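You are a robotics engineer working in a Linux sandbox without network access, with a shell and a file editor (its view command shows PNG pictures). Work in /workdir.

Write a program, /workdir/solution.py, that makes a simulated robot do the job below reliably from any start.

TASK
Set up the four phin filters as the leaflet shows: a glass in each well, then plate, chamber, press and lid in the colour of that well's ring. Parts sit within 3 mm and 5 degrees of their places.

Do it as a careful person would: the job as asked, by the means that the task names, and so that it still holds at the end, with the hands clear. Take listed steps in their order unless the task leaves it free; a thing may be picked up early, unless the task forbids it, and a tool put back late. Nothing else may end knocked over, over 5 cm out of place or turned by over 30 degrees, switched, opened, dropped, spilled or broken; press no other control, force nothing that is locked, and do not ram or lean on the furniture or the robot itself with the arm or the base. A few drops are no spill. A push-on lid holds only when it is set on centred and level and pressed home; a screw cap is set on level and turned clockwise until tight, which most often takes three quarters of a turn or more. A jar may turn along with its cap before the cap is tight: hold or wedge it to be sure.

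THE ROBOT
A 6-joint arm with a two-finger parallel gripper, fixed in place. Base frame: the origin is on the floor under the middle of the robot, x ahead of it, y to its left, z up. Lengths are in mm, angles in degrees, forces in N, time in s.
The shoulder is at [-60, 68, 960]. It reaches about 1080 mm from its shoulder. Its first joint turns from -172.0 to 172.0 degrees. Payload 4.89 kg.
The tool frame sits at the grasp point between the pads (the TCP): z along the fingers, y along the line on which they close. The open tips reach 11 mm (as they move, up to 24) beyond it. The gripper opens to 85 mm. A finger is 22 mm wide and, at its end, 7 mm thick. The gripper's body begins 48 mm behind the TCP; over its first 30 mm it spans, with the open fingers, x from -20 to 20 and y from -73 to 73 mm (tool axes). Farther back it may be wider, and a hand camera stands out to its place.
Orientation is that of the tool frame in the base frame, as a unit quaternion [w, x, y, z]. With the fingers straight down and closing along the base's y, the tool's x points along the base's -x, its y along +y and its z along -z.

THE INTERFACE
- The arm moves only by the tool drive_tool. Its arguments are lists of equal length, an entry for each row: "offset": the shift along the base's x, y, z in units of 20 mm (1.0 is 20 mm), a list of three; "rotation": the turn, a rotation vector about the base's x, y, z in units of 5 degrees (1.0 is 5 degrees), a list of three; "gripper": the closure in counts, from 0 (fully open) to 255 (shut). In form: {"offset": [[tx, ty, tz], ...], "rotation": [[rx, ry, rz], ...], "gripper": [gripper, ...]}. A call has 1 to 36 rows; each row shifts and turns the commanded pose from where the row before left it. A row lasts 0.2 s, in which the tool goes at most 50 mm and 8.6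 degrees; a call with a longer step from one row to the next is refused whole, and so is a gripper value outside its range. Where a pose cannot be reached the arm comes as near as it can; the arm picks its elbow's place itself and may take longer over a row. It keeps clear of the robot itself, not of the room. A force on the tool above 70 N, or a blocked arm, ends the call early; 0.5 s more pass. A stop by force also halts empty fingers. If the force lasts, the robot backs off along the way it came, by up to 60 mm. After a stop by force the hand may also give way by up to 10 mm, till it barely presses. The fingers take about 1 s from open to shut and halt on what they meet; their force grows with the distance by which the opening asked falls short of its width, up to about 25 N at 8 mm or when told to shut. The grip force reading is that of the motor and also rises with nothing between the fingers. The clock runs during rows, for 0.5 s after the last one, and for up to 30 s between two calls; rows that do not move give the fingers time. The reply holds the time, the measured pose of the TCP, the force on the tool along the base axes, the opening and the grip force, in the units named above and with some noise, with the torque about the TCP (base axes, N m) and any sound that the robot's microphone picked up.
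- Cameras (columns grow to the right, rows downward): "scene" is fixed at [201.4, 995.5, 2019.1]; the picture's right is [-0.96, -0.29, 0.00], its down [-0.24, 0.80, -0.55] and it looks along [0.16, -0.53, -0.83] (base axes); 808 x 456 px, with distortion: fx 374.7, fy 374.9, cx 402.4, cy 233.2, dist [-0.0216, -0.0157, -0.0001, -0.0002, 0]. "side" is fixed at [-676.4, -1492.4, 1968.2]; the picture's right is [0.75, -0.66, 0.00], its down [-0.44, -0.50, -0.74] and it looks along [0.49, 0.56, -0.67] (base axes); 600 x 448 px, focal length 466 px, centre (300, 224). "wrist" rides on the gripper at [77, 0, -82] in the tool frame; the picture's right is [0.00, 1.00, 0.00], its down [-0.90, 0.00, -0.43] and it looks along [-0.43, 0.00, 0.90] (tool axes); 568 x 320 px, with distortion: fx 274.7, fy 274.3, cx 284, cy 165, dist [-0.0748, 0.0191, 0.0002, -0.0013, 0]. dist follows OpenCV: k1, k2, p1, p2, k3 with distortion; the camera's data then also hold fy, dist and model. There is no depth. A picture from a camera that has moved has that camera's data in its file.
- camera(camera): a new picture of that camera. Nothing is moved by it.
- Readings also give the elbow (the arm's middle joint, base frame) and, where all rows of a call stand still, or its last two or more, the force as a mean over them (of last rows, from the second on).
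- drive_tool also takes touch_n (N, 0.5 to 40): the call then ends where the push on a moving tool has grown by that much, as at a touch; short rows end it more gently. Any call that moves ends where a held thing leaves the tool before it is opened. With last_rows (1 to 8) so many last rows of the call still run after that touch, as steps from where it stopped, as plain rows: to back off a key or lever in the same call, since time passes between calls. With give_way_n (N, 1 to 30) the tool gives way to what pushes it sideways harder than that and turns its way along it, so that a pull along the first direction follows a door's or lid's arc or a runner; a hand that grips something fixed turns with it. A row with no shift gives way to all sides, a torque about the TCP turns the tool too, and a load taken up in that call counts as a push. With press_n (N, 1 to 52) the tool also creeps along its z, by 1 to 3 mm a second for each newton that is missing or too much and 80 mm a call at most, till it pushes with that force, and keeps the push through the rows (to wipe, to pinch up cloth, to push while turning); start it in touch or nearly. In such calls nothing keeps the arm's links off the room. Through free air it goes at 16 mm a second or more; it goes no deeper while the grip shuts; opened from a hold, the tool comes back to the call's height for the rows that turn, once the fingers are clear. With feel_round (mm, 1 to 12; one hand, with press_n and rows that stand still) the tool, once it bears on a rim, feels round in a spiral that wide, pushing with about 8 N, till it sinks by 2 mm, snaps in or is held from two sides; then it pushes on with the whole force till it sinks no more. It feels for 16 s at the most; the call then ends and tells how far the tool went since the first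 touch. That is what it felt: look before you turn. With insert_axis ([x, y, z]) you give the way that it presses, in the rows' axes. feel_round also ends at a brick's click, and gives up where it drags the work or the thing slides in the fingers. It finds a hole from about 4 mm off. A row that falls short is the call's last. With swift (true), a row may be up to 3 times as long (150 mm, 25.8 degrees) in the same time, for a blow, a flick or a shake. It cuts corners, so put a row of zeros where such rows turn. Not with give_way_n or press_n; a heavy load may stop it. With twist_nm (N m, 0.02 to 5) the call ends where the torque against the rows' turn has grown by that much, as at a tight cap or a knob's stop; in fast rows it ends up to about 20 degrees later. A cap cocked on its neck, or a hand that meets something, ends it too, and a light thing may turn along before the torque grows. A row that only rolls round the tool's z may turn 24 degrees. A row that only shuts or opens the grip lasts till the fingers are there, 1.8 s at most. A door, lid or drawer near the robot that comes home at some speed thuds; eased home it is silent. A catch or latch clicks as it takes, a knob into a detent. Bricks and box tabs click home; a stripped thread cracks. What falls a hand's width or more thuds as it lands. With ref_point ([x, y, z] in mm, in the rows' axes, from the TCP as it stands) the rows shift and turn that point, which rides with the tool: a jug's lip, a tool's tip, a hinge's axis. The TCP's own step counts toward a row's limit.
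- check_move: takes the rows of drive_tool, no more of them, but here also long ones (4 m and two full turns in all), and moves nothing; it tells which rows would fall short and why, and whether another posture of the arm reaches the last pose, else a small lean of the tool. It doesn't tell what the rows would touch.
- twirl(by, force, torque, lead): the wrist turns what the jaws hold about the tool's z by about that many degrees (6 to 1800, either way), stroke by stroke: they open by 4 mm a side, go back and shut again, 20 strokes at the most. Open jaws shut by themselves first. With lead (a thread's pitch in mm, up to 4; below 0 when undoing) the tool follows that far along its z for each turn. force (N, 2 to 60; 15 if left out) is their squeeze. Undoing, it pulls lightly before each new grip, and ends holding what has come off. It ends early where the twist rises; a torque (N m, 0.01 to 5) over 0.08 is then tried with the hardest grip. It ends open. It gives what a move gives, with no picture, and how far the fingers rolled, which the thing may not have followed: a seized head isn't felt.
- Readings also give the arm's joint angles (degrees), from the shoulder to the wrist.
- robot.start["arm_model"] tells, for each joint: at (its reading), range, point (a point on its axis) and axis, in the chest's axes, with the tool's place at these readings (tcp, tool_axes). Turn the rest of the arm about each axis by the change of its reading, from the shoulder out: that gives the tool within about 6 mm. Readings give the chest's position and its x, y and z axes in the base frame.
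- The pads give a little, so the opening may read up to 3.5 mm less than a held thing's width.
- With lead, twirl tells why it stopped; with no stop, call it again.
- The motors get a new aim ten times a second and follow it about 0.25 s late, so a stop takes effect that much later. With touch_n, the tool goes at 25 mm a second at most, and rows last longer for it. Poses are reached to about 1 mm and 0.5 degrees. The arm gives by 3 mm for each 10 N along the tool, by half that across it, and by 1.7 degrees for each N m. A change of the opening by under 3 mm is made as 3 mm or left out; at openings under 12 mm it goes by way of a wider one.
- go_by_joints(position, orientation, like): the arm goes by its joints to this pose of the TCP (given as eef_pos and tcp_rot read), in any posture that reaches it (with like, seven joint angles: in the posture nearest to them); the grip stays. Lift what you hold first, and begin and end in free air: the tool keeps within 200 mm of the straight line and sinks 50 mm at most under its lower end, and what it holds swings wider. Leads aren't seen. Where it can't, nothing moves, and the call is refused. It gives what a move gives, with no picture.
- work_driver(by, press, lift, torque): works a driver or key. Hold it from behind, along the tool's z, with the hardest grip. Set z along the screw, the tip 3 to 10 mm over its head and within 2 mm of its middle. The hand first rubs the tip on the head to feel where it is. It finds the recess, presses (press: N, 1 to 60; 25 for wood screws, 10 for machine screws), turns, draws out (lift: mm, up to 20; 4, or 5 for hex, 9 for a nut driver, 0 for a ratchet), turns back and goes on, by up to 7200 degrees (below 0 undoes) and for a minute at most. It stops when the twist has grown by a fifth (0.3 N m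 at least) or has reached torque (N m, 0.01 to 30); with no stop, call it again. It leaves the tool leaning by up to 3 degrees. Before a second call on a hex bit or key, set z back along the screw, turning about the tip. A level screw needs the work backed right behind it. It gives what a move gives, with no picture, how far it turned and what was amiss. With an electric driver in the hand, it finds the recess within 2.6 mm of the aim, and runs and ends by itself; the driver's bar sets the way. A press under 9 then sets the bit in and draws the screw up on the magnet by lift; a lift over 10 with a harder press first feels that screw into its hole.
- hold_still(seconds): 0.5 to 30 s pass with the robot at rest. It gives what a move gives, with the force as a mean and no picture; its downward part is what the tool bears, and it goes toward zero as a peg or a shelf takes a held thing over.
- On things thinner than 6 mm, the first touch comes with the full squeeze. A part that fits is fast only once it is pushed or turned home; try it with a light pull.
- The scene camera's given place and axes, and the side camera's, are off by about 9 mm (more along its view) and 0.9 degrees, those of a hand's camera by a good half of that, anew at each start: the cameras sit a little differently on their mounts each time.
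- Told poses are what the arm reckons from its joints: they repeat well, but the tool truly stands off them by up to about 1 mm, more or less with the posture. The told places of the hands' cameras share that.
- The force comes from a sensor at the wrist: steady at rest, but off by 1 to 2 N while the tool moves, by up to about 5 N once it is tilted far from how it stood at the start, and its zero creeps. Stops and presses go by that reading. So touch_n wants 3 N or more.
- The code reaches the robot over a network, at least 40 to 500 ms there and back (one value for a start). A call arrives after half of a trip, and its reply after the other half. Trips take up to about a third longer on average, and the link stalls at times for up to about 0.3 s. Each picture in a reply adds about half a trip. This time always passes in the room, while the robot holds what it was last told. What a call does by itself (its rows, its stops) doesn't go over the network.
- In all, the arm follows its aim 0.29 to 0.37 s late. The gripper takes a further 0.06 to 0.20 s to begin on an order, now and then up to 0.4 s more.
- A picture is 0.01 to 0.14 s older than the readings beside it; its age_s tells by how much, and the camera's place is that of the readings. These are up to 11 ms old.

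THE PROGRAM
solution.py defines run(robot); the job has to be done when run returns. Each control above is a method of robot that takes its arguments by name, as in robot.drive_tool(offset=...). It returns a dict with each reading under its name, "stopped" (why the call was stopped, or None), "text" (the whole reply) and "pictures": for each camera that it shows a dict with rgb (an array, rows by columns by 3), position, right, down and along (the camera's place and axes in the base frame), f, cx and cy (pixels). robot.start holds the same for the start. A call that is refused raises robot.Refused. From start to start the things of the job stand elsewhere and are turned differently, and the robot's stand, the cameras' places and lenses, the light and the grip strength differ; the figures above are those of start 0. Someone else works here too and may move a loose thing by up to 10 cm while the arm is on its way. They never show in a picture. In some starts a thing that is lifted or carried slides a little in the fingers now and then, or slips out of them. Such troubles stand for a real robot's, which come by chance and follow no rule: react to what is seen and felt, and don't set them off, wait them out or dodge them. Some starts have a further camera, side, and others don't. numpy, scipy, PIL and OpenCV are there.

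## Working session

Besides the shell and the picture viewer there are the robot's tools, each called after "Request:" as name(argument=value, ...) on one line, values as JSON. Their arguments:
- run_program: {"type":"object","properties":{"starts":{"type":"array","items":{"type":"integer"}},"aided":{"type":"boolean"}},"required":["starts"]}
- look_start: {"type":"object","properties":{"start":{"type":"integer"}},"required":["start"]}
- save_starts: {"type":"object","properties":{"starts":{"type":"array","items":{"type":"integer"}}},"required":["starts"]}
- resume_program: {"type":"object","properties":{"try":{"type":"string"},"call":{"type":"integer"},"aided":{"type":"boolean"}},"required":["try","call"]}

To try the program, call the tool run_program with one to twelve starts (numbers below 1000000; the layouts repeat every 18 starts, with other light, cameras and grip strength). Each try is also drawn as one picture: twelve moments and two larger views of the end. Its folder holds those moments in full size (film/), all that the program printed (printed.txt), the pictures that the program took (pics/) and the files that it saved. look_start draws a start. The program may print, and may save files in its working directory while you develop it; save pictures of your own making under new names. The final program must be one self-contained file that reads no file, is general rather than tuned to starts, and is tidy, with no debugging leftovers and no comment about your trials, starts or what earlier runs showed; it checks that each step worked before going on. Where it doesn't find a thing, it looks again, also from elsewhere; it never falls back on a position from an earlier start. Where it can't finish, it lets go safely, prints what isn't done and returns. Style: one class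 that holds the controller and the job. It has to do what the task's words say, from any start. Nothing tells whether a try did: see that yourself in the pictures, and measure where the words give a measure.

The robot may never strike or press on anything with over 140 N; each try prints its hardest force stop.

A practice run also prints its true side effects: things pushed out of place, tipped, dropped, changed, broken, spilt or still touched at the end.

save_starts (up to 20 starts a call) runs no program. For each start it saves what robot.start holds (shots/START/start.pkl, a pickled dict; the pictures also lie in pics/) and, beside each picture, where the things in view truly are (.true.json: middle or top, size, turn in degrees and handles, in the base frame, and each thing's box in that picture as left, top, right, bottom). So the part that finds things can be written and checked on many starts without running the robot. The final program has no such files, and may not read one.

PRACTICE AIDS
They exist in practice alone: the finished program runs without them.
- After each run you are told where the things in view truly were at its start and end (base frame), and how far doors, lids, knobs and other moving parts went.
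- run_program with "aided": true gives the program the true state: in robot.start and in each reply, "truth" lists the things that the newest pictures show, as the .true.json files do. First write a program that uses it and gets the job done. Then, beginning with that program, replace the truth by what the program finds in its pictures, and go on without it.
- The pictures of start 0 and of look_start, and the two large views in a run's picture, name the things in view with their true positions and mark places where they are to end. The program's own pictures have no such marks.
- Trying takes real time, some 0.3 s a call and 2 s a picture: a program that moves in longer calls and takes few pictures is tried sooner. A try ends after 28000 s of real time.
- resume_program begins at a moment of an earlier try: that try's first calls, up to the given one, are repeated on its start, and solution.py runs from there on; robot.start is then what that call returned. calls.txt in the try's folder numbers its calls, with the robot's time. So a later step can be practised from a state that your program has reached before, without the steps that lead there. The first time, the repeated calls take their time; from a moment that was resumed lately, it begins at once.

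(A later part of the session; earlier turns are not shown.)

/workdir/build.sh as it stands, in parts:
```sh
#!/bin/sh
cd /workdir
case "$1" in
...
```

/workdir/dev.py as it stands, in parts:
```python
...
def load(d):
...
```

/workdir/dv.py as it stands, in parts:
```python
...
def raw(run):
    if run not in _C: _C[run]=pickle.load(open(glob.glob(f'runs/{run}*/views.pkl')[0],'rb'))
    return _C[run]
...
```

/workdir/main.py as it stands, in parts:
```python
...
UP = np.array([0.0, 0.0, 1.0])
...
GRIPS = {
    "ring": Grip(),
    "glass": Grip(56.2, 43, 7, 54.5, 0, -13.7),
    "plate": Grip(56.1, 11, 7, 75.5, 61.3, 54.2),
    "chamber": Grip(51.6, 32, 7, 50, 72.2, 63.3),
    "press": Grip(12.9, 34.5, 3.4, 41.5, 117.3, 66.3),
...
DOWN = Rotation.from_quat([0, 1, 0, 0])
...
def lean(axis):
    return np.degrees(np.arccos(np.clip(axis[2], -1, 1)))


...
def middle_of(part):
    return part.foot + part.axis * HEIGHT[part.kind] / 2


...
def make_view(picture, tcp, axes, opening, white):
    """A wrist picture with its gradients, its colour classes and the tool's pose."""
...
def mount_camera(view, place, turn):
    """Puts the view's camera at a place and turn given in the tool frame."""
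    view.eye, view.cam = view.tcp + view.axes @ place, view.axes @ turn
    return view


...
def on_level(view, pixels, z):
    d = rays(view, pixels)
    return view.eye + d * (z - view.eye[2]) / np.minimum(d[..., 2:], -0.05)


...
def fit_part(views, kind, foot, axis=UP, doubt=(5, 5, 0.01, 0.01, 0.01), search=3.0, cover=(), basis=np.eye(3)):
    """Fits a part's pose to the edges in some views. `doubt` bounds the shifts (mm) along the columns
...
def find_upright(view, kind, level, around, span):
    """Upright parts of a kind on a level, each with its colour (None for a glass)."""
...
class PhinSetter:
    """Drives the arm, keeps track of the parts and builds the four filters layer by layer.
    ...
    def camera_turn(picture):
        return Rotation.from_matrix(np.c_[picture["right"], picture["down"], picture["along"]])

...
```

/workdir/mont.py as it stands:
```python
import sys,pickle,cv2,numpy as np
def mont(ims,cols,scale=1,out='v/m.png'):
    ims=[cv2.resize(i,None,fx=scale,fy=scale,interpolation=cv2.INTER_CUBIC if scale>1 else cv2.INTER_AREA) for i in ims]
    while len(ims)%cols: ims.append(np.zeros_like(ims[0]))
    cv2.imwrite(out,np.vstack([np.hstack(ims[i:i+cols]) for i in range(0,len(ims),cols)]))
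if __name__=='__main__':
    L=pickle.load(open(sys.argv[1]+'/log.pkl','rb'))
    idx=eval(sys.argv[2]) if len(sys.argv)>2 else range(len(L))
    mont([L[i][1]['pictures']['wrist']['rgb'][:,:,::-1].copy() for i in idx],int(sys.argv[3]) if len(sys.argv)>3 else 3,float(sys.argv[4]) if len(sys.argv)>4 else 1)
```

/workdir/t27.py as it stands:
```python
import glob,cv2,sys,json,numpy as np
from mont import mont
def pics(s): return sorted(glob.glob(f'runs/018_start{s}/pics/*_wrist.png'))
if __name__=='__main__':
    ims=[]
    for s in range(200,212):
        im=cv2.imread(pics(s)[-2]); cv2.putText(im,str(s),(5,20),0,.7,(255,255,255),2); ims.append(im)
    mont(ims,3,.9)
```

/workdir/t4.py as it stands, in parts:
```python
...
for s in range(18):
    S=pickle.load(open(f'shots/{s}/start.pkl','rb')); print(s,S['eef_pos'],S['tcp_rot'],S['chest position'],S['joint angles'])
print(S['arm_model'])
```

```bash
cd /workdir && sed -n '64,84p;140,166p' runs/018_start202/calls.txt | paste - - - -; grep -h "TROUBLE" runs/01[3-79]_*/log.txt | cut -c14-140 | sed 's/^ *[0-9]* //' | awk '{$2="";print}' | sort | uniq -c | sort -rn | head -30; python3 - <<'EOF'
import sys; sys.path.insert(0,'/workdir')
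from t27 import *
ims=[]
for i in (20,26,27,36,37,38):
    f=pics(202)[i]
    im=cv2.imread(f); cv2.putText(im,str(i),(5,25),0,.8,(255,255,255),2); ims.append(im); print(i,f,json.load(open(f[:-3]+'json'))['position'])
mont(ims,3,1)
EOF
```

```text
64 146.7 s camera	65 150.8 s drive_tool	66 150.9 s camera	67 156.8 s drive_tool
68 156.9 s camera	69 159.8 s drive_tool	70 159.9 s camera	71 161.4 s drive_tool
72 166.3 s drive_tool	73 166.4 s camera	74 169.1 s drive_tool	75 171.7 s drive_tool
76 171.8 s camera	77 174.5 s drive_tool	78 176.1 s drive_tool	79 177.2 s drive_tool
80 180.9 s drive_tool	81 181.1 s camera	82 183.3 s drive_tool	83 185.7 s drive_tool
84 190.1 s drive_tool	140 296.2 s drive_tool	141 304.2 s drive_tool	142 304.3 s camera
143 310.7 s drive_tool	144 310.8 s camera	145 317.7 s drive_tool	146 317.8 s camera
147 325.0 s drive_tool	148 325.1 s camera	149 342.4 s drive_tool	150 342.5 s camera
151 345.4 s drive_tool	152 345.5 s camera	153 347.2 s drive_tool	154 351.2 s drive_tool
155 351.3 s camera	156 354.3 s drive_tool	157 355.8 s drive_tool	158 357.0 s drive_tool
159 360.7 s drive_tool	160 360.8 s camera	161 363.1 s drive_tool	162 367.6 s drive_tool
163 371.2 s drive_tool	164 371.4 s camera	165 374.1 s drive_tool	166 378.2 s drive_tool
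     20 ROUBLE  ('blue', 2) RuntimeError("it wasn't found")
     12 ROUBLE  ('red',) RuntimeError("it wasn't found")
     12 ROUBLE  ('red', 0) RuntimeError("it wasn't found")
      9 ROUBLE  ('blue',) RuntimeError("it wasn't found")
      9 OUBLE  ('green',) RuntimeError('dropped')
      8 ROUBLE  ('red', 1) RuntimeError("it wasn't found")
      7 ROUBLE  ('green',) RuntimeError('dropped')
      7 ROUBLE  ('blue',) RuntimeError('dropped')
      7 OUBLE  ('gold',) RuntimeError('dropped')
      6 ROUBLE  ('gold',) RuntimeError('there was no room to grip it')
      6 ROUBLE  ('blue',) RuntimeError("it wasn't between the fingers")
      6 OUBLE  ('red',) RuntimeError('dropped')
      6 OUBLE  ('blue',) RuntimeError('dropped')
      5 ROUBLE  ('green',) RuntimeError('there is no room for the hand')
      5 ROUBLE  ('green', 4) RuntimeError("it wasn't found")
      5 OUBLE  ('red',) RuntimeError('there was no room to grip it')
      4 ROUBLE  ('red', 3) RuntimeError("it wasn't found")
      4 OUBLE  ('gold',) RuntimeError('there is no room for the hand')
      3 ROUBLE  ('red',) RuntimeError('dropped')
      3 ROUBLE  ('gold',) RuntimeError('dropped')
      2 TROUBLE  ('blue', 2) RuntimeError("it wasn't found")
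      2 ROUBLE  ('red',) RuntimeError('there was no room to grip it')
      2 ROUBLE  ('red',) RuntimeError('there is no room for the hand')
      2 ROUBLE  ('green',) RuntimeError("it wasn't found")
      2 ROUBLE  ('gold',) RuntimeError('there is no room for the hand')
      2 ROUBLE  ('blue',) RuntimeError("what it goes on wasn't seen in its place")
      2 OUBLE  ('red',) RuntimeError('the part slipped out of the fingers')
      1 TROUBLE  ('green',) RuntimeError('dropped')
      1 TROUBLE  ('blue',) RuntimeError("it wasn't found")
      1 ROUBLE  ('green',) RuntimeError('the part slipped out of the fingers')
20 runs/018_start202/pics/072_wrist.png [601.6, 90.4, 947.8]
26 runs/018_start202/pics/095_wrist.png [590.2, 129.6, 947.3]
27 runs/018_start202/pics/099_wrist.png [584.1, 164.5, 949.0]
36 runs/018_start202/pics/146_wrist.png [622.4, 370.8, 1024.2]
37 runs/018_start202/pics/149_wrist.png [570.1, 340.8, 955.6]
38 runs/018_start202/pics/155_wrist.png [569.9, 342.4, 885.1]
```

View /workdir/v/m.png

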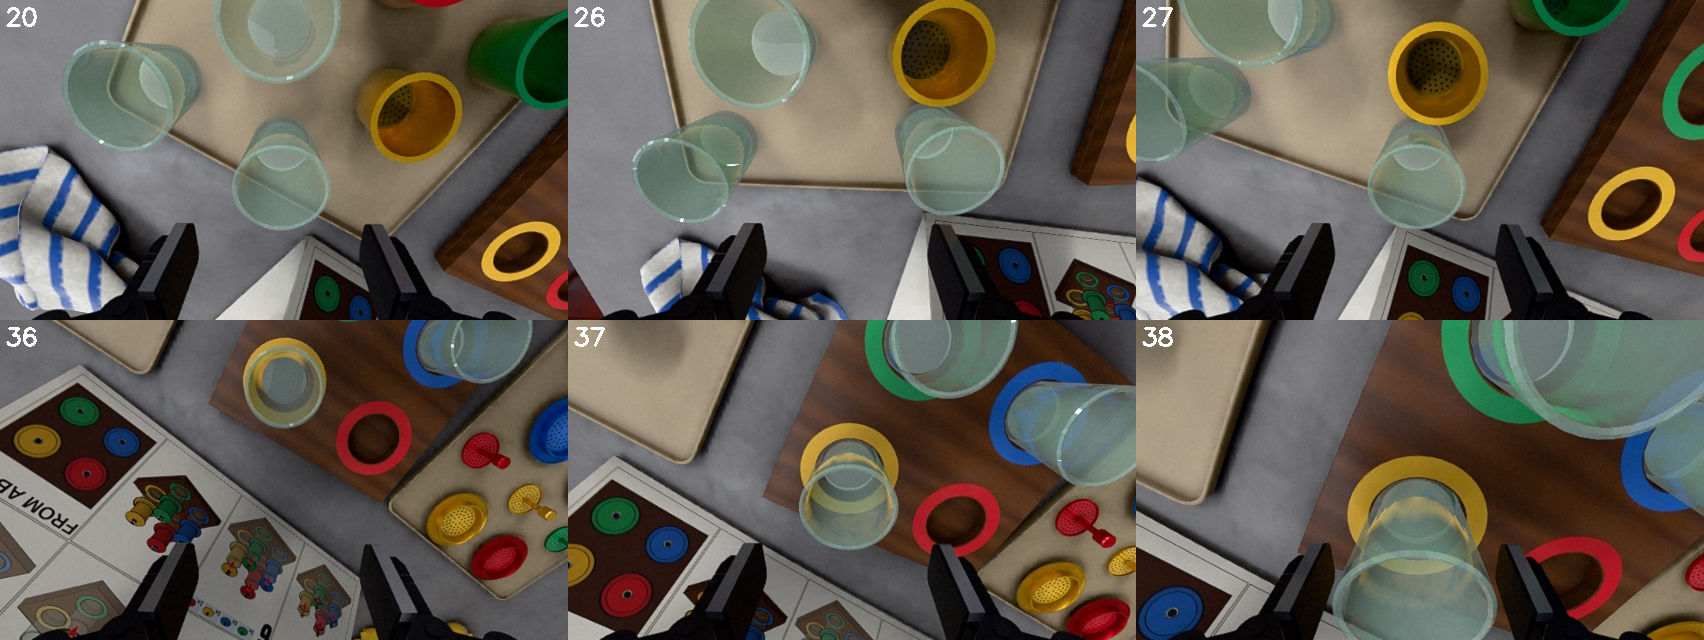

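```bash
cd /workdir && awk '{ if ($4=="camera") {n++; printf "[p%d %s] ", n, $2} else printf "%s ", $2 } END{print ""}' runs/018_start202/calls.txt | fold -w 200 | head -9; cat > t28.py <<'EOF'
from dv import *
import json, h
from t27 import pics
d=raw('019_start202')[20]
start=json.load(open('runs/018_start202/pics/000_wrist.json'))
told=(DOWN.inv()*PhinSetter.camera_turn(start))
def v18(s,i,opening=73):
    f=pics(s)[i]; p=json.load(open(f[:-3]+'json')); p['rgb']=cv2.imread(f)[...,::-1]
    axes=(PhinSetter.camera_turn(p)*told.inv()).as_matrix()
    tcp=np.array(p['position'])-axes@TOLD
    return mount_camera(make_view(p,tcp,axes,opening,d['white']),*d['mount'])
v=raw('019_start202')[0]
j=json.load(open(sorted(glob.glob('runs/019_start202/pics/*_wrist.json'))[1]))
TOLD=(np.array(j['position'])-v['tcp'])@v['axes']; print(TOLD)
tray=d['wells']['red'][2]-22
for i in (13,15,20,26,27):
    v=v18(202,i); print(i,[(p.foot[:2].round(0),round(p.score,2)) for p in find_upright(v,'glass',tray,on_level(v,v.centre,tray),250)])
seat=d['wells']['gold']+GRIPS['glass'].seat*UP
for i in (36,37,38,49,50):
    v=v18(202,i); p=fit_part([v],'glass',seat,UP,(4,4,2,2,2),5); print(i,p.foot-seat,middle_of(p)-seat,lean(p.axis),p.score,p.share)
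EOF
python3 t28.py
```

```text
1.3 5.9 [p1 6.0] 11.7 [p2 11.8] 15.9 [p3 16.0] 20.0 [p4 20.2] 27.9 [p5 28.0] 32.3 [p6 32.4] 37.7 [p7 37.8] 41.8 [p8 41.9] 44.9 [p9 45.0] 50.7 [p10 50.8] 56.2 [p11 56.3] 64.8 [p12 65.0] 70.2 [p13 70.3]
 75.4 [p14 75.5] 79.3 82.7 [p15 82.8] 85.5 87.0 88.2 91.9 [p16 92.0] 94.3 96.6 101.4 [p17 101.5] 104.3 108.0 [p18 108.1] 109.8 112.4 113.7 116.0 117.2 120.0 [p19 120.1] 121.3 126.1 [p20 126.2] 128.9 1
30.4 131.6 134.2 136.9 138.2 142.4 [p21 142.5] 146.6 [p22 146.7] 150.8 [p23 150.9] 156.8 [p24 156.9] 159.8 [p25 159.9] 161.4 166.3 [p26 166.4] 169.1 171.7 [p27 171.8] 174.5 176.1 177.2 180.9 [p28 181.
1] 183.3 185.7 190.1 [p29 190.2] 192.9 197.0 [p30 197.2] 198.8 201.4 202.6 204.9 206.3 209.2 [p31 209.3] 210.6 214.8 [p32 214.9] 217.7 219.3 220.4 224.2 [p33 224.3] 226.5 228.9 234.1 [p34 234.2] 236.9
 241.0 [p35 241.1] 242.8 245.3 246.7 249.1 250.2 252.9 [p36 253.1] 254.4 257.0 [p37 257.1] 259.7 261.2 262.3 266.1 [p38 266.2] 268.5 271.0 271.9 274.4 276.4 279.0 [p39 279.1] 283.1 [p40 283.2] 287.3 [
p41 287.4] 293.3 [p42 293.4] 295.2 296.2 304.2 [p43 304.3] 310.7 [p44 310.8] 317.7 [p45 317.8] 325.0 [p46 325.1] 342.4 [p47 342.5] 345.4 [p48 345.5] 347.2 351.2 [p49 351.3] 354.3 355.8 357.0 360.7 [p5
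0 360.8] 363.1 367.6 371.2 [p51 371.4] 374.1 378.2 [p52 378.4] 380.0 382.7 384.1 386.4 387.6 390.5 [p53 390.6] 391.9 397.2 [p54 397.4] 399.8 401.4 402.5 406.2 [p55 406.4] 408.6 411.0 416.4 [p56 416.5]
 419.2 423.3 [p57 423.4] 424.9 427.5 428.6 430.9 432.3 435.2 [p58 435.4] 436.7 440.5 [p59 440.6] 443.2 444.7 446.0 449.8 [p60 449.9] 452.1 454.5 459.0 [p61 459.1] 462.1 463.4 [p62 463.5] 465.2 467.4 4
69.1 471.5 472.8 475.4 [p63 475.5] 476.8 481.6 [p64 481.7] 484.1 485.7 486.8 490.5 [p65 490.7] 492.9 495.3 500.3 [p66 500.4] 503.1 505.0 [p67 505.2] 506.8 509.0 510.1 512.5 513.6 516.2 [p68 516.3] 517
[ 76.87   1.05 -81.22]
13 [(array([592.,  81.]), np.float64(0.86)), (array([670., 227.]), np.float64(0.87)), (array([665.,  31.]), np.float64(0.76)), (array([667., 129.]), np.float64(0.85))]
15 [(array([670., 227.]), np.float64(0.79)), (array([668., 129.]), np.float64(0.81))]
20 [(array([668., 129.]), np.float64(0.83)), (array([666.,  31.]), np.float64(0.8)), (array([593.,  82.]), np.float64(0.95))]
26 [(array([656., 189.]), np.float64(0.83)), (array([665.,  31.]), np.float64(0.74)), (array([592.,  82.]), np.float64(0.88))]
27 [(array([657., 189.]), np.float64(0.83)), (array([593.,  82.]), np.float64(0.82)), (array([666.,  30.]), np.float64(0.75))]
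36 [-1.06 -0.99 -1.26] [-1.12 -0.96 36.24] 0.1012624266678796 0.8924266055717212 1.0
37 [-1.38 -1.87 -0.23] [-1.52 -1.61 37.27] 0.4486146883083514 0.8979431683520809 1.0
38 [-0.8  -0.61 -0.33] [-1.08 -0.69 37.17] 0.4393482653495328 0.8206347570601406 0.7379679144385026
49 [ 1.08  0.47 -0.73] [ 0.83  0.07 36.77] 0.7297154660668387 0.9049529758069174 1.0
50 [ 0.87  0.36 -0.12] [ 0.71  0.07 37.37] 0.5061194876427728 0.8220423262797577 0.7647058823529411
```

Request:
run_program(starts=[1300,2301,3302,4303,5304,6305,7306,8307,9308,10309,11310,12311])

```text
start 1300: the program ran to its end; ended at 985 s after 499 calls; force stops 0; side effects: none; picture: runs/020_start1300/film.png
truly, at the start (base frame, mm): phin carrier middle [583.0, 429.0, 743.0], turned -87.0 degrees; phin glass middle [671.0, 227.0, 772.0], turned -91.0 degrees; red phin plate middle [658.0, 745.0, 743.0], turned -95.0 degrees; red phin chamber middle [520.0, 133.0, 761.0], turned -91.0 degrees; red phin press middle [573.0, 601.0, 755.0], turned -95.0 degrees; red phin lid middle [441.0, 810.0, 746.0], turned -95.0 degrees; phin glass middle [668.0, 129.0, 772.0], turned -91.0 degrees; gold phin plate middle [650.0, 646.0, 743.0], turned -95.0 degrees; gold phin chamber middle [596.0, 180.0, 761.0], turned -91.0 degrees; gold phin press middle [581.0, 701.0, 755.0], turned -95.0 degrees; gold phin lid middle [445.0, 86.0, 746.0], turned -91.0 degrees; phin glass middle [666.0, 31.0, 772.0], turned -91.0 degrees; blue phin plate middle [504.0, 657.0, 743.0], turned -95.0 degrees; blue phin chamber middle [518.0, 35.0, 761.0], turned -91.0 degrees; blue phin press middle [433.0, 713.0, 755.0], turned -95.0 degrees; blue phin lid middle [448.0, 184.0, 746.0], turned -91.0 degrees
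truly, at the end (base frame, mm): phin carrier middle [583.0, 429.0, 743.0], turned -87.0 degrees; phin glass middle [528.0, 478.0, 780.0], turned -76.0 degrees; red phin plate middle [632.0, 483.0, 819.0], turned -104.0 degrees; red phin chamber middle [632.0, 484.0, 846.0], turned -71.0 degrees; red phin press middle [632.0, 484.0, 843.0], turned -74.0 degrees; red phin lid middle [632.0, 484.0, 879.0], turned -115.0 degrees; phin glass middle [632.0, 483.0, 780.0], turned -81.0 degrees; gold phin plate middle [637.0, 380.0, 819.0], turned -111.0 degrees; gold phin chamber middle [638.0, 380.0, 846.0], turned -78.0 degrees; gold phin press middle [637.0, 380.0, 843.0], turned -111.0 degrees; gold phin lid middle [637.0, 379.0, 879.0], turned -68.0 degrees; phin glass middle [534.0, 374.0, 780.0], turned -53.0 degrees; blue phin plate middle [528.0, 478.0, 819.0], turned -109.0 degrees; blue phin chamber middle [528.0, 478.0, 846.0], turned -46.0 degrees; blue phin press middle [527.0, 478.0, 843.0], turned -110.0 degrees; blue phin lid middle [528.0, 477.0, 879.0], turned -76.0 degrees
layers [5, 5, 5, 5] sim 985 real 561 pics 122

start 2301: the program ran to its end; ended at 1079 s after 521 calls; force stops 0; side effects: none; picture: runs/020_start2301/film.png
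truly, at the start (base frame, mm): phin carrier middle [618.0, 476.0, 743.0], turned -85.0 degrees; phin glass middle [657.0, 290.0, 772.0], turned -87.0 degrees; red phin plate middle [663.0, 800.0, 743.0], turned -90.0 degrees; red phin chamber middle [515.0, 185.0, 761.0], turned -87.0 degrees; red phin press middle [590.0, 650.0, 755.0], turned -90.0 degrees; red phin lid middle [442.0, 848.0, 746.0], turned -90.0 degrees; phin glass middle [663.0, 192.0, 772.0], turned -87.0 degrees; gold phin plate middle [663.0, 700.0, 743.0], turned -90.0 degrees; gold phin chamber middle [586.0, 237.0, 761.0], turned -87.0 degrees; gold phin press middle [590.0, 750.0, 755.0], turned -90.0 degrees; gold phin lid middle [443.0, 132.0, 746.0], turned -87.0 degrees; phin glass middle [668.0, 94.0, 772.0], turned -87.0 degrees; blue phin plate middle [517.0, 700.0, 743.0], turned -90.0 degrees; blue phin chamber middle [520.0, 87.0, 761.0], turned -87.0 degrees; blue phin press middle [442.0, 750.0, 755.0], turned -90.0 degrees; blue phin lid middle [438.0, 230.0, 746.0], turned -87.0 degrees
truly, at the end (base frame, mm): phin carrier middle [618.0, 476.0, 743.0], turned -85.0 degrees; phin glass middle [561.0, 524.0, 780.0], turned -81.0 degrees; red phin plate middle [665.0, 533.0, 819.0], turned -111.0 degrees; red phin chamber middle [665.0, 533.0, 846.0], turned -68.0 degrees; red phin press middle [665.0, 533.0, 843.0], turned -78.0 degrees; red phin lid middle [664.0, 532.0, 879.0], turned -119.0 degrees; phin glass middle [665.0, 533.0, 780.0], turned -75.0 degrees; gold phin plate middle [674.0, 429.0, 819.0], turned -104.0 degrees; gold phin chamber middle [674.0, 430.0, 846.0], turned -72.0 degrees; gold phin press middle [673.0, 429.0, 843.0], turned -105.0 degrees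; gold phin lid middle [674.0, 429.0, 879.0], turned -73.0 degrees; phin glass middle [571.0, 419.0, 780.0], turned -58.0 degrees; blue phin plate middle [561.0, 523.0, 819.0], turned -104.0 degrees; blue phin chamber middle [561.0, 523.0, 846.0], turned -51.0 degrees; blue phin press middle [561.0, 522.0, 843.0], turned -104.0 degrees; blue phin lid middle [561.0, 522.0, 879.0], turned -71.0 degrees
 462.7 p56 TROUBLE pick ('red',) RuntimeError("it wasn't between the fingers")
layers [5, 5, 5, 5] sim 1079 real 563 pics 131

start 3302: the program ran to its end; ended at 970 s after 499 calls; force stops 0; side effects: none; picture: runs/020_start3302/film.png
truly, at the start (base frame, mm): phin carrier middle [540.0, 510.0, 743.0], turned 7.0 degrees; phin glass middle [617.0, 328.0, 772.0], turned -90.0 degrees; red phin plate middle [618.0, 833.0, 743.0], turned -95.0 degrees; red phin chamber middle [469.0, 230.0, 761.0], turned -90.0 degrees; red phin press middle [533.0, 689.0, 755.0], turned -95.0 degrees; red phin lid middle [401.0, 898.0, 746.0], turned -95.0 degrees; phin glass middle [617.0, 230.0, 772.0], turned -90.0 degrees; gold phin plate middle [610.0, 733.0, 743.0], turned -95.0 degrees; gold phin chamber middle [543.0, 279.0, 761.0], turned -90.0 degrees; gold phin press middle [541.0, 789.0, 755.0], turned -95.0 degrees; gold phin lid middle [395.0, 181.0, 746.0], turned -90.0 degrees; phin glass middle [617.0, 132.0, 772.0], turned -90.0 degrees; blue phin plate middle [465.0, 744.0, 743.0], turned -95.0 degrees; blue phin chamber middle [469.0, 132.0, 761.0], turned -90.0 degrees; blue phin press middle [394.0, 800.0, 755.0], turned -95.0 degrees; blue phin lid middle [395.0, 279.0, 746.0], turned -90.0 degrees
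truly, at the end (base frame, mm): phin carrier middle [540.0, 510.0, 743.0], turned 7.0 degrees; phin glass middle [482.0, 555.0, 780.0], turned -67.0 degrees; red phin plate middle [482.0, 555.0, 819.0], turned -102.0 degrees; red phin chamber middle [482.0, 555.0, 846.0], turned -67.0 degrees; red phin press middle [482.0, 555.0, 843.0], turned -72.0 degrees; red phin lid middle [482.0, 555.0, 879.0], turned -132.0 degrees; phin glass middle [585.0, 568.0, 780.0], turned -73.0 degrees; gold phin plate middle [585.0, 569.0, 819.0], turned -97.0 degrees; gold phin chamber middle [584.0, 568.0, 846.0], turned -73.0 degrees; gold phin press middle [584.0, 568.0, 843.0], turned -108.0 degrees; gold phin lid middle [584.0, 567.0, 879.0], turned -73.0 degrees; phin glass middle [495.0, 451.0, 780.0], turned -53.0 degrees; blue phin plate middle [494.0, 451.0, 819.0], turned -109.0 degrees; blue phin chamber middle [494.0, 451.0, 846.0], turned -65.0 degrees; blue phin press middle [494.0, 452.0, 843.0], turned -119.0 degrees; blue phin lid middle [494.0, 451.0, 879.0], turned -85.0 degrees
layers [5, 5, 5, 5] sim 970 real 558 pics 123

start 4303: the program ran to its end; ended at 1011 s after 502 calls; force stops 0; side effects: none; picture: runs/020_start4303/film.png
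truly, at the start (base frame, mm): phin carrier middle [588.0, 418.0, 743.0], turned -84.0 degrees; phin glass middle [612.0, 222.0, 772.0], turned -92.0 degrees; red phin plate middle [613.0, 750.0, 743.0], turned -90.0 degrees; red phin chamber middle [460.0, 130.0, 761.0], turned -92.0 degrees; red phin press middle [540.0, 600.0, 755.0], turned -90.0 degrees; red phin lid middle [392.0, 798.0, 746.0], turned -90.0 degrees; phin glass middle [608.0, 124.0, 772.0], turned -92.0 degrees; gold phin plate middle [613.0, 650.0, 743.0], turned -90.0 degrees; gold phin chamber middle [536.0, 176.0, 761.0], turned -92.0 degrees; gold phin press middle [540.0, 700.0, 755.0], turned -90.0 degrees; gold phin lid middle [384.0, 84.0, 746.0], turned -92.0 degrees; phin glass middle [604.0, 26.0, 772.0], turned -92.0 degrees; blue phin plate middle [467.0, 650.0, 743.0], turned -90.0 degrees; blue phin chamber middle [456.0, 32.0, 761.0], turned -92.0 degrees; blue phin press middle [392.0, 700.0, 755.0], turned -90.0 degrees; blue phin lid middle [388.0, 182.0, 746.0], turned -92.0 degrees
truly, at the end (base frame, mm): phin carrier middle [588.0, 418.0, 743.0], turned -84.0 degrees; phin glass middle [530.0, 464.0, 780.0], turned -78.0 degrees; red phin plate middle [634.0, 476.0, 819.0], turned -99.0 degrees; red phin chamber middle [634.0, 476.0, 846.0], turned -73.0 degrees; red phin press middle [633.0, 476.0, 843.0], turned -91.0 degrees; red phin lid middle [633.0, 476.0, 879.0], turned -121.0 degrees; phin glass middle [542.0, 360.0, 780.0], turned -86.0 degrees; gold phin plate middle [645.0, 372.0, 819.0], turned -108.0 degrees; gold phin chamber middle [646.0, 372.0, 846.0], turned -80.0 degrees; gold phin press middle [645.0, 372.0, 843.0], turned -118.0 degrees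; gold phin lid middle [645.0, 372.0, 879.0], turned -70.0 degrees; phin glass middle [633.0, 475.0, 780.0], turned -53.0 degrees; blue phin plate middle [530.0, 464.0, 819.0], turned -105.0 degrees; blue phin chamber middle [530.0, 464.0, 846.0], turned -48.0 degrees; blue phin press middle [529.0, 464.0, 843.0], turned -105.0 degrees; blue phin lid middle [530.0, 463.0, 879.0], turned -78.0 degrees
 179.7 p24 RESEAT red glass
layers [5, 5, 5, 5] sim 1011 real 561 pics 124

start 5304: the program ran to its end; ended at 1161 s after 569 calls; force stops 0; side effects: none; picture: runs/020_start5304/film.png
truly, at the start (base frame, mm): phin carrier middle [603.0, 419.0, 743.0], turned -7.0 degrees; phin glass middle [719.0, 235.0, 772.0], turned -92.0 degrees; red phin plate middle [711.0, 752.0, 743.0], turned -88.0 degrees; red phin chamber middle [567.0, 143.0, 761.0], turned -92.0 degrees; red phin press middle [642.0, 600.0, 755.0], turned -88.0 degrees; red phin lid middle [488.0, 793.0, 746.0], turned -88.0 degrees; phin glass middle [715.0, 137.0, 772.0], turned -92.0 degrees; gold phin plate middle [714.0, 652.0, 743.0], turned -88.0 degrees; gold phin chamber middle [643.0, 189.0, 761.0], turned -92.0 degrees; gold phin press middle [639.0, 700.0, 755.0], turned -88.0 degrees; gold phin lid middle [492.0, 96.0, 746.0], turned -92.0 degrees; phin glass middle [712.0, 39.0, 772.0], turned -92.0 degrees; blue phin plate middle [568.0, 648.0, 743.0], turned -88.0 degrees; blue phin chamber middle [564.0, 45.0, 761.0], turned -92.0 degrees; blue phin press middle [491.0, 695.0, 755.0], turned -88.0 degrees; blue phin lid middle [495.0, 194.0, 746.0], turned -92.0 degrees
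truly, at the end (base frame, mm): phin carrier middle [603.0, 419.0, 743.0], turned -7.0 degrees; phin glass middle [545.0, 374.0, 780.0], turned 101.0 degrees; red phin plate middle [557.0, 477.0, 819.0], turned -112.0 degrees; red phin chamber middle [557.0, 477.0, 846.0], turned -69.0 degrees; red phin press middle [557.0, 476.0, 843.0], turned -94.0 degrees; red phin lid middle [556.0, 477.0, 879.0], turned -104.0 degrees; phin glass middle [661.0, 464.0, 780.0], turned -84.0 degrees; gold phin plate middle [660.0, 465.0, 819.0], turned -81.0 degrees; gold phin chamber middle [661.0, 465.0, 846.0], turned -74.0 degrees; gold phin press middle [660.0, 464.0, 843.0], turned -100.0 degrees; gold phin lid middle [661.0, 464.0, 879.0], turned -65.0 degrees; phin glass middle [557.0, 477.0, 780.0], turned -54.0 degrees; blue phin plate middle [546.0, 373.0, 819.0], turned -98.0 degrees; blue phin chamber middle [546.0, 373.0, 846.0], turned -65.0 degrees; blue phin press middle [544.0, 373.0, 843.0], turned -97.0 degrees; blue phin lid middle [545.0, 373.0, 879.0], turned -74.0 degrees
 100.7 p15 STOP stopped in row 14: the held thing left the tool; the command [639.4 412.5 894.2  38.8   0.1   0.1] w 0.0 F [0.2, -0.7, -0.6]
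 101.7 p15 TROUBLE travel ('red',) RuntimeError('the part slipped out of the fingers')
 444.3 p52 TROUBLE pick ('green',) RuntimeError("it wasn't between the fingers")
layers [5, 5, 5, 5] sim 1161 real 640 pics 143

start 6305: the program ran to its end; ended at 1156 s after 529 calls; force stops 0; side effects: none; picture: runs/020_start6305/film.png
truly, at the start (base frame, mm): phin carrier middle [559.0, 362.0, 743.0], turned 88.0 degrees; phin glass middle [675.0, 176.0, 772.0], turned -93.0 degrees; red phin plate middle [675.0, 680.0, 743.0], turned -97.0 degrees; red phin chamber middle [522.0, 86.0, 761.0], turned -93.0 degrees; red phin press middle [585.0, 540.0, 755.0], turned -97.0 degrees; red phin lid middle [461.0, 753.0, 746.0], turned -97.0 degrees; phin glass middle [670.0, 78.0, 772.0], turned -93.0 degrees; gold phin plate middle [663.0, 581.0, 743.0], turned -97.0 degrees; gold phin chamber middle [599.0, 131.0, 761.0], turned -93.0 degrees; gold phin press middle [597.0, 639.0, 755.0], turned -97.0 degrees; gold phin lid middle [446.0, 41.0, 746.0], turned -93.0 degrees; phin glass middle [665.0, -20.0, 772.0], turned -93.0 degrees; blue phin plate middle [518.0, 598.0, 743.0], turned -97.0 degrees; blue phin chamber middle [517.0, -12.0, 761.0], turned -93.0 degrees; blue phin press middle [450.0, 656.0, 755.0], turned -97.0 degrees; blue phin lid middle [451.0, 139.0, 746.0], turned -93.0 degrees
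truly, at the end (base frame, mm): phin carrier middle [559.0, 362.0, 743.0], turned 88.0 degrees; phin glass middle [507.0, 415.0, 780.0], turned -80.0 degrees; red phin plate middle [505.0, 311.0, 819.0], turned -111.0 degrees; red phin chamber middle [504.0, 312.0, 846.0], turned -68.0 degrees; red phin press middle [504.0, 312.0, 843.0], turned -111.0 degrees; red phin lid middle [504.0, 311.0, 879.0], turned -128.0 degrees; phin glass middle [612.0, 413.0, 780.0], turned -87.0 degrees; gold phin plate middle [508.0, 415.0, 819.0], turned -84.0 degrees; gold phin chamber middle [508.0, 415.0, 846.0], turned -60.0 degrees; gold phin press middle [508.0, 416.0, 843.0], turned -103.0 degrees; gold phin lid middle [507.0, 415.0, 879.0], turned -60.0 degrees; phin glass middle [608.0, 308.0, 780.0], turned -64.0 degrees; blue phin plate middle [609.0, 309.0, 819.0], turned -117.0 degrees; blue phin chamber middle [609.0, 309.0, 846.0], turned -64.0 degrees; blue phin press middle [609.0, 309.0, 843.0], turned -128.0 degrees; blue phin lid middle [609.0, 308.0, 879.0], turned -83.0 degrees
 435.3 p50 TROUBLE pick ('green',) RuntimeError("it wasn't between the fingers")
1097.2 p124 RESEAT red lid
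layers [5, 5, 5, 5] sim 1156 real 581 pics 134

start 7306: the program ran to its end; ended at 1083 s after 495 calls; force stops 0; side effects: none; picture: runs/020_start7306/film.png
truly, at the start (base frame, mm): phin carrier middle [632.0, 406.0, 743.0], turned -84.0 degrees; phin glass middle [650.0, 230.0, 772.0], turned -88.0 degrees; red phin plate middle [648.0, 748.0, 743.0], turned -87.0 degrees; red phin chamber middle [506.0, 127.0, 761.0], turned -88.0 degrees; red phin press middle [583.0, 595.0, 755.0], turned -87.0 degrees; red phin lid middle [425.0, 785.0, 746.0], turned -87.0 degrees; phin glass middle [654.0, 132.0, 772.0], turned -88.0 degrees; gold phin plate middle [653.0, 648.0, 743.0], turned -87.0 degrees; gold phin chamber middle [577.0, 157.0, 761.0], turned -16.0 degrees; gold phin press middle [578.0, 694.0, 755.0], turned -87.0 degrees; gold phin lid middle [433.0, 75.0, 746.0], turned -88.0 degrees; phin glass middle [657.0, 34.0, 772.0], turned -88.0 degrees; blue phin plate middle [507.0, 641.0, 743.0], turned -87.0 degrees; blue phin chamber middle [509.0, 29.0, 761.0], turned -88.0 degrees; blue phin press middle [430.0, 687.0, 755.0], turned -87.0 degrees; blue phin lid middle [430.0, 173.0, 746.0], turned -88.0 degrees
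truly, at the end (base frame, mm): phin carrier middle [632.0, 406.0, 743.0], turned -84.0 degrees; phin glass middle [575.0, 453.0, 780.0], turned -87.0 degrees; red phin plate middle [679.0, 463.0, 819.0], turned -100.0 degrees; red phin chamber middle [679.0, 463.0, 846.0], turned -71.0 degrees; red phin press middle [679.0, 463.0, 843.0], turned -91.0 degrees; red phin lid middle [678.0, 463.0, 879.0], turned -121.0 degrees; phin glass middle [679.0, 463.0, 780.0], turned -82.0 degrees; gold phin plate middle [689.0, 359.0, 819.0], turned -107.0 degrees; gold phin chamber middle [690.0, 359.0, 846.0], turned -6.0 degrees; gold phin press middle [689.0, 359.0, 843.0], turned -108.0 degrees; gold phin lid middle [689.0, 359.0, 879.0], turned -69.0 degrees; phin glass middle [585.0, 349.0, 780.0], turned -55.0 degrees; blue phin plate middle [575.0, 453.0, 819.0], turned -106.0 degrees; blue phin chamber middle [575.0, 453.0, 846.0], turned -47.0 degrees; blue phin press middle [575.0, 452.0, 843.0], turned -105.0 degrees; blue phin lid middle [575.0, 452.0, 879.0], turned -77.0 degrees
layers [5, 5, 5, 5] sim 1082 real 566 pics 121

start 8307: the program ran to its end; ended at 1192 s after 565 calls; force stops 0; side effects: none; picture: runs/020_start8307/film.png
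truly, at the start (base frame, mm): phin carrier middle [577.0, 461.0, 743.0], turned 174.0 degrees; phin glass middle [656.0, 283.0, 772.0], turned -90.0 degrees; red phin plate middle [661.0, 788.0, 743.0], turned -96.0 degrees; red phin chamber middle [508.0, 186.0, 761.0], turned -90.0 degrees; red phin press middle [572.0, 647.0, 755.0], turned -96.0 degrees; red phin lid middle [446.0, 860.0, 746.0], turned -96.0 degrees; phin glass middle [656.0, 185.0, 772.0], turned -90.0 degrees; gold phin plate middle [650.0, 689.0, 743.0], turned -96.0 degrees; gold phin chamber middle [582.0, 234.0, 761.0], turned -90.0 degrees; gold phin press middle [583.0, 746.0, 755.0], turned -96.0 degrees; gold phin lid middle [434.0, 137.0, 746.0], turned -90.0 degrees; phin glass middle [656.0, 87.0, 772.0], turned -90.0 degrees; blue phin plate middle [505.0, 704.0, 743.0], turned -96.0 degrees; blue phin chamber middle [508.0, 88.0, 761.0], turned -90.0 degrees; blue phin press middle [436.0, 762.0, 755.0], turned -96.0 degrees; blue phin lid middle [434.0, 235.0, 746.0], turned -90.0 degrees
truly, at the end (base frame, mm): phin carrier middle [577.0, 461.0, 743.0], turned 174.0 degrees; phin glass middle [531.0, 517.0, 780.0], turned -72.0 degrees; red phin plate middle [624.0, 404.0, 819.0], turned -111.0 degrees; red phin chamber middle [625.0, 404.0, 846.0], turned -75.0 degrees; red phin press middle [625.0, 404.0, 843.0], turned -91.0 degrees; red phin lid middle [624.0, 403.0, 879.0], turned -130.0 degrees; phin glass middle [634.0, 508.0, 780.0], turned -79.0 degrees; gold phin plate middle [521.0, 414.0, 819.0], turned -105.0 degrees; gold phin chamber middle [521.0, 415.0, 846.0], turned -70.0 degrees; gold phin press middle [522.0, 415.0, 843.0], turned -116.0 degrees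; gold phin lid middle [521.0, 414.0, 879.0], turned -67.0 degrees; phin glass middle [624.0, 404.0, 780.0], turned -65.0 degrees; blue phin plate middle [634.0, 508.0, 819.0], turned -115.0 degrees; blue phin chamber middle [635.0, 507.0, 846.0], turned -59.0 degrees; blue phin press middle [635.0, 507.0, 843.0], turned -117.0 degrees; blue phin lid middle [635.0, 507.0, 879.0], turned -78.0 degrees
 736.6 p87 TROUBLE pick ('blue',) RuntimeError("it wasn't between the fingers")
1020.5 p120 STOP stopped in row 9: the held thing left the tool; the commande [510.5 715.  906.7  58.8 -10.   -0.1] w 0.0 F [1.1, -0.9, -0.4]
1020.5 p120 SOUND heard: thud
1021.6 p120 TROUBLE travel ('red',) RuntimeError('the part slipped out of the fingers')
layers [5, 5, 5, 5] sim 1192 real 638 pics 147

start 9308: the program ran to its end; ended at 933 s after 480 calls; force stops 0; side effects: none; picture: runs/020_start9308/film.png
truly, at the start (base frame, mm): phin carrier middle [524.0, 370.0, 743.0], turned -94.0 degrees; phin glass middle [608.0, 166.0, 772.0], turned -93.0 degrees; red phin plate middle [614.0, 691.0, 743.0], turned -91.0 degrees; red phin chamber middle [455.0, 76.0, 761.0], turned -93.0 degrees; red phin press middle [537.0, 543.0, 755.0], turned -91.0 degrees; red phin lid middle [394.0, 744.0, 746.0], turned -91.0 degrees; phin glass middle [603.0, 68.0, 772.0], turned -93.0 degrees; gold phin plate middle [612.0, 591.0, 743.0], turned -91.0 degrees; gold phin chamber middle [531.0, 121.0, 761.0], turned -93.0 degrees; gold phin press middle [540.0, 643.0, 755.0], turned -91.0 degrees; gold phin lid middle [379.0, 31.0, 746.0], turned -93.0 degrees; phin glass middle [598.0, -29.0, 772.0], turned -93.0 degrees; blue phin plate middle [466.0, 595.0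, 743.0], turned -91.0 degrees; blue phin chamber middle [450.0, -22.0, 761.0], turned -93.0 degrees; blue phin press middle [392.0, 646.0, 755.0], turned -91.0 degrees; blue phin lid middle [384.0, 129.0, 746.0], turned -93.0 degrees
truly, at the end (base frame, mm): phin carrier middle [524.0, 370.0, 743.0], turned -94.0 degrees; phin glass middle [475.0, 426.0, 780.0], turned -77.0 degrees; red phin plate middle [579.0, 419.0, 819.0], turned -103.0 degrees; red phin chamber middle [579.0, 419.0, 846.0], turned -64.0 degrees; red phin press middle [579.0, 419.0, 843.0], turned -62.0 degrees; red phin lid middle [579.0, 419.0, 879.0], turned -123.0 degrees; phin glass middle [579.0, 419.0, 780.0], turned -84.0 degrees; gold phin plate middle [572.0, 315.0, 819.0], turned -109.0 degrees; gold phin chamber middle [572.0, 315.0, 846.0], turned -71.0 degrees; gold phin press middle [572.0, 315.0, 843.0], turned -110.0 degrees; gold phin lid middle [572.0, 315.0, 879.0], turned -72.0 degrees; phin glass middle [572.0, 314.0, 780.0], turned -61.0 degrees; blue phin plate middle [474.0, 426.0, 819.0], turned -106.0 degrees; blue phin chamber middle [475.0, 426.0, 846.0], turned -47.0 degrees; blue phin press middle [475.0, 425.0, 843.0], turned -106.0 degrees; blue phin lid middle [475.0, 425.0, 879.0], turned -67.0 degrees
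layers [5, 5, 5, 5] sim 933 real 541 pics 119

start 10309: the program ran to its end; ended at 978 s after 494 calls; force stops 0; side effects: none; picture: runs/020_start10309/film.png
truly, at the start (base frame, mm): phin carrier middle [686.0, 366.0, 743.0], turned -172.0 degrees; phin glass middle [767.0, 178.0, 772.0], turned -90.0 degrees; red phin plate middle [758.0, 692.0, 743.0], turned -90.0 degrees; red phin chamber middle [619.0, 54.0, 761.0], turned 179.0 degrees; red phin press middle [685.0, 542.0, 755.0], turned -90.0 degrees; red phin lid middle [537.0, 740.0, 746.0], turned -90.0 degrees; phin glass middle [767.0, 80.0, 772.0], turned -90.0 degrees; gold phin plate middle [758.0, 592.0, 743.0], turned -90.0 degrees; gold phin chamber middle [693.0, 129.0, 761.0], turned -90.0 degrees; gold phin press middle [685.0, 642.0, 755.0], turned -90.0 degrees; gold phin lid middle [545.0, 31.0, 746.0], turned -90.0 degrees; phin glass middle [767.0, -18.0, 772.0], turned -90.0 degrees; blue phin plate middle [612.0, 592.0, 743.0], turned -90.0 degrees; blue phin chamber middle [619.0, -18.0, 761.0], turned -90.0 degrees; blue phin press middle [537.0, 642.0, 755.0], turned -90.0 degrees; blue phin lid middle [545.0, 129.0, 746.0], turned -90.0 degrees
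truly, at the end (base frame, mm): phin carrier middle [686.0, 366.0, 743.0], turned -172.0 degrees; phin glass middle [627.0, 409.0, 780.0], turned -84.0 degrees; red phin plate middle [746.0, 321.0, 819.0], turned -126.0 degrees; red phin chamber middle [745.0, 321.0, 846.0], turned -165.0 degrees; red phin press middle [745.0, 321.0, 843.0], turned -84.0 degrees; red phin lid middle [745.0, 321.0, 879.0], turned -125.0 degrees; phin glass middle [730.0, 425.0, 780.0], turned -89.0 degrees; gold phin plate middle [642.0, 306.0, 819.0], turned -103.0 degrees; gold phin chamber middle [642.0, 307.0, 846.0], turned -73.0 degrees; gold phin press middle [641.0, 307.0, 843.0], turned -111.0 degrees; gold phin lid middle [642.0, 306.0, 879.0], turned -63.0 degrees; phin glass middle [642.0, 307.0, 780.0], turned -63.0 degrees; blue phin plate middle [730.0, 425.0, 819.0], turned -108.0 degrees; blue phin chamber middle [730.0, 424.0, 846.0], turned -8.0 degrees; blue phin press middle [731.0, 425.0, 843.0], turned -107.0 degrees; blue phin lid middle [730.0, 424.0, 879.0], turned -68.0 degrees
layers [5, 5, 5, 5] sim 978 real 566 pics 121

start 11310: the program ran to its end; ended at 942 s after 494 calls; force stops 0; side effects: none; picture: runs/020_start11310/film.png
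truly, at the start (base frame, mm): phin carrier middle [623.0, 410.0, 743.0], turned 97.0 degrees; phin glass middle [657.0, 222.0, 772.0], turned -90.0 degrees; red phin plate middle [663.0, 750.0, 743.0], turned -90.0 degrees; red phin chamber middle [510.0, 124.0, 761.0], turned -90.0 degrees; red phin press middle [590.0, 600.0, 755.0], turned -90.0 degrees; red phin lid middle [442.0, 798.0, 746.0], turned -90.0 degrees; phin glass middle [658.0, 124.0, 772.0], turned -90.0 degrees; gold phin plate middle [663.0, 650.0, 743.0], turned -90.0 degrees; gold phin chamber middle [583.0, 173.0, 761.0], turned -90.0 degrees; gold phin press middle [589.0, 728.0, 755.0], turned 89.0 degrees; gold phin lid middle [436.0, 75.0, 746.0], turned -90.0 degrees; phin glass middle [658.0, 26.0, 772.0], turned -90.0 degrees; blue phin plate middle [517.0, 650.0, 743.0], turned -90.0 degrees; blue phin chamber middle [510.0, 26.0, 761.0], turned -90.0 degrees; blue phin press middle [442.0, 700.0, 755.0], turned -90.0 degrees; blue phin lid middle [435.0, 173.0, 746.0], turned -90.0 degrees
truly, at the end (base frame, mm): phin carrier middle [623.0, 410.0, 743.0], turned 97.0 degrees; phin glass middle [565.0, 456.0, 780.0], turned -78.0 degrees; red phin plate middle [578.0, 352.0, 819.0], turned -65.0 degrees; red phin chamber middle [578.0, 352.0, 846.0], turned -71.0 degrees; red phin press middle [578.0, 353.0, 843.0], turned -96.0 degrees; red phin lid middle [578.0, 351.0, 879.0], turned -115.0 degrees; phin glass middle [668.0, 468.0, 780.0], turned -82.0 degrees; gold phin plate middle [566.0, 455.0, 819.0], turned -94.0 degrees; gold phin chamber middle [566.0, 456.0, 846.0], turned -68.0 degrees; gold phin press middle [565.0, 456.0, 843.0], turned 82.0 degrees; gold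 phin lid middle [565.0, 455.0, 879.0], turned -58.0 degrees; phin glass middle [577.0, 352.0, 780.0], turned -56.0 degrees; blue phin plate middle [681.0, 364.0, 819.0], turned -109.0 degrees; blue phin chamber middle [681.0, 364.0, 846.0], turned -54.0 degrees; blue phin press middle [682.0, 365.0, 843.0], turned -119.0 degrees; blue phin lid middle [680.0, 364.0, 879.0], turned -79.0 degrees
layers [5, 5, 5, 5] sim 942 real 529 pics 120

start 12311: the program ran to its end; ended at 950 s after 493 calls; force stops 0; side effects: none; picture: runs/020_start12311/film.png
truly, at the start (base frame, mm): phin carrier middle [689.0, 434.0, 743.0], turned -92.0 degrees; phin glass middle [692.0, 237.0, 772.0], turned -87.0 degrees; red phin plate middle [711.0, 749.0, 743.0], turned -90.0 degrees; red phin chamber middle [549.0, 132.0, 761.0], turned -87.0 degrees; red phin press middle [637.0, 600.0, 755.0], turned -90.0 degrees; red phin lid middle [490.0, 799.0, 746.0], turned -90.0 degrees; phin glass middle [696.0, 139.0, 772.0], turned -87.0 degrees; gold phin plate middle [710.0, 649.0, 743.0], turned -90.0 degrees; gold phin chamber middle [620.0, 185.0, 761.0], turned -87.0 degrees; gold phin press middle [638.0, 700.0, 755.0], turned -90.0 degrees; gold phin lid middle [477.0, 80.0, 746.0], turned -87.0 degrees; phin glass middle [701.0, 41.0, 772.0], turned -87.0 degrees; blue phin plate middle [564.0, 650.0, 743.0], turned -90.0 degrees; blue phin chamber middle [553.0, 34.0, 761.0], turned -87.0 degrees; blue phin press middle [490.0, 701.0, 755.0], turned -90.0 degrees; blue phin lid middle [472.0, 178.0, 746.0], turned -87.0 degrees
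truly, at the end (base frame, mm): phin carrier middle [689.0, 434.0, 743.0], turned -92.0 degrees; phin glass middle [638.0, 486.0, 780.0], turned -87.0 degrees; red phin plate middle [742.0, 484.0, 819.0], turned -105.0 degrees; red phin chamber middle [742.0, 484.0, 846.0], turned -73.0 degrees; red phin press middle [742.0, 484.0, 843.0], turned -55.0 degrees; red phin lid middle [742.0, 484.0, 879.0], turned -115.0 degrees; phin glass middle [743.0, 484.0, 780.0], turned -82.0 degrees; gold phin plate middle [739.0, 380.0, 819.0], turned -103.0 degrees; gold phin chamber middle [740.0, 381.0, 846.0], turned -78.0 degrees; gold phin press middle [739.0, 381.0, 843.0], turned -111.0 degrees; gold phin lid middle [739.0, 380.0, 879.0], turned -68.0 degrees; phin glass middle [635.0, 383.0, 780.0], turned -53.0 degrees; blue phin plate middle [637.0, 486.0, 819.0], turned -100.0 degrees; blue phin chamber middle [637.0, 487.0, 846.0], turned -47.0 degrees; blue phin press middle [638.0, 487.0, 843.0], turned -110.0 degrees; blue phin lid middle [637.0, 486.0, 879.0], turned -67.0 degrees
layers [5, 5, 5, 5] sim 950 real 514 pics 120
```

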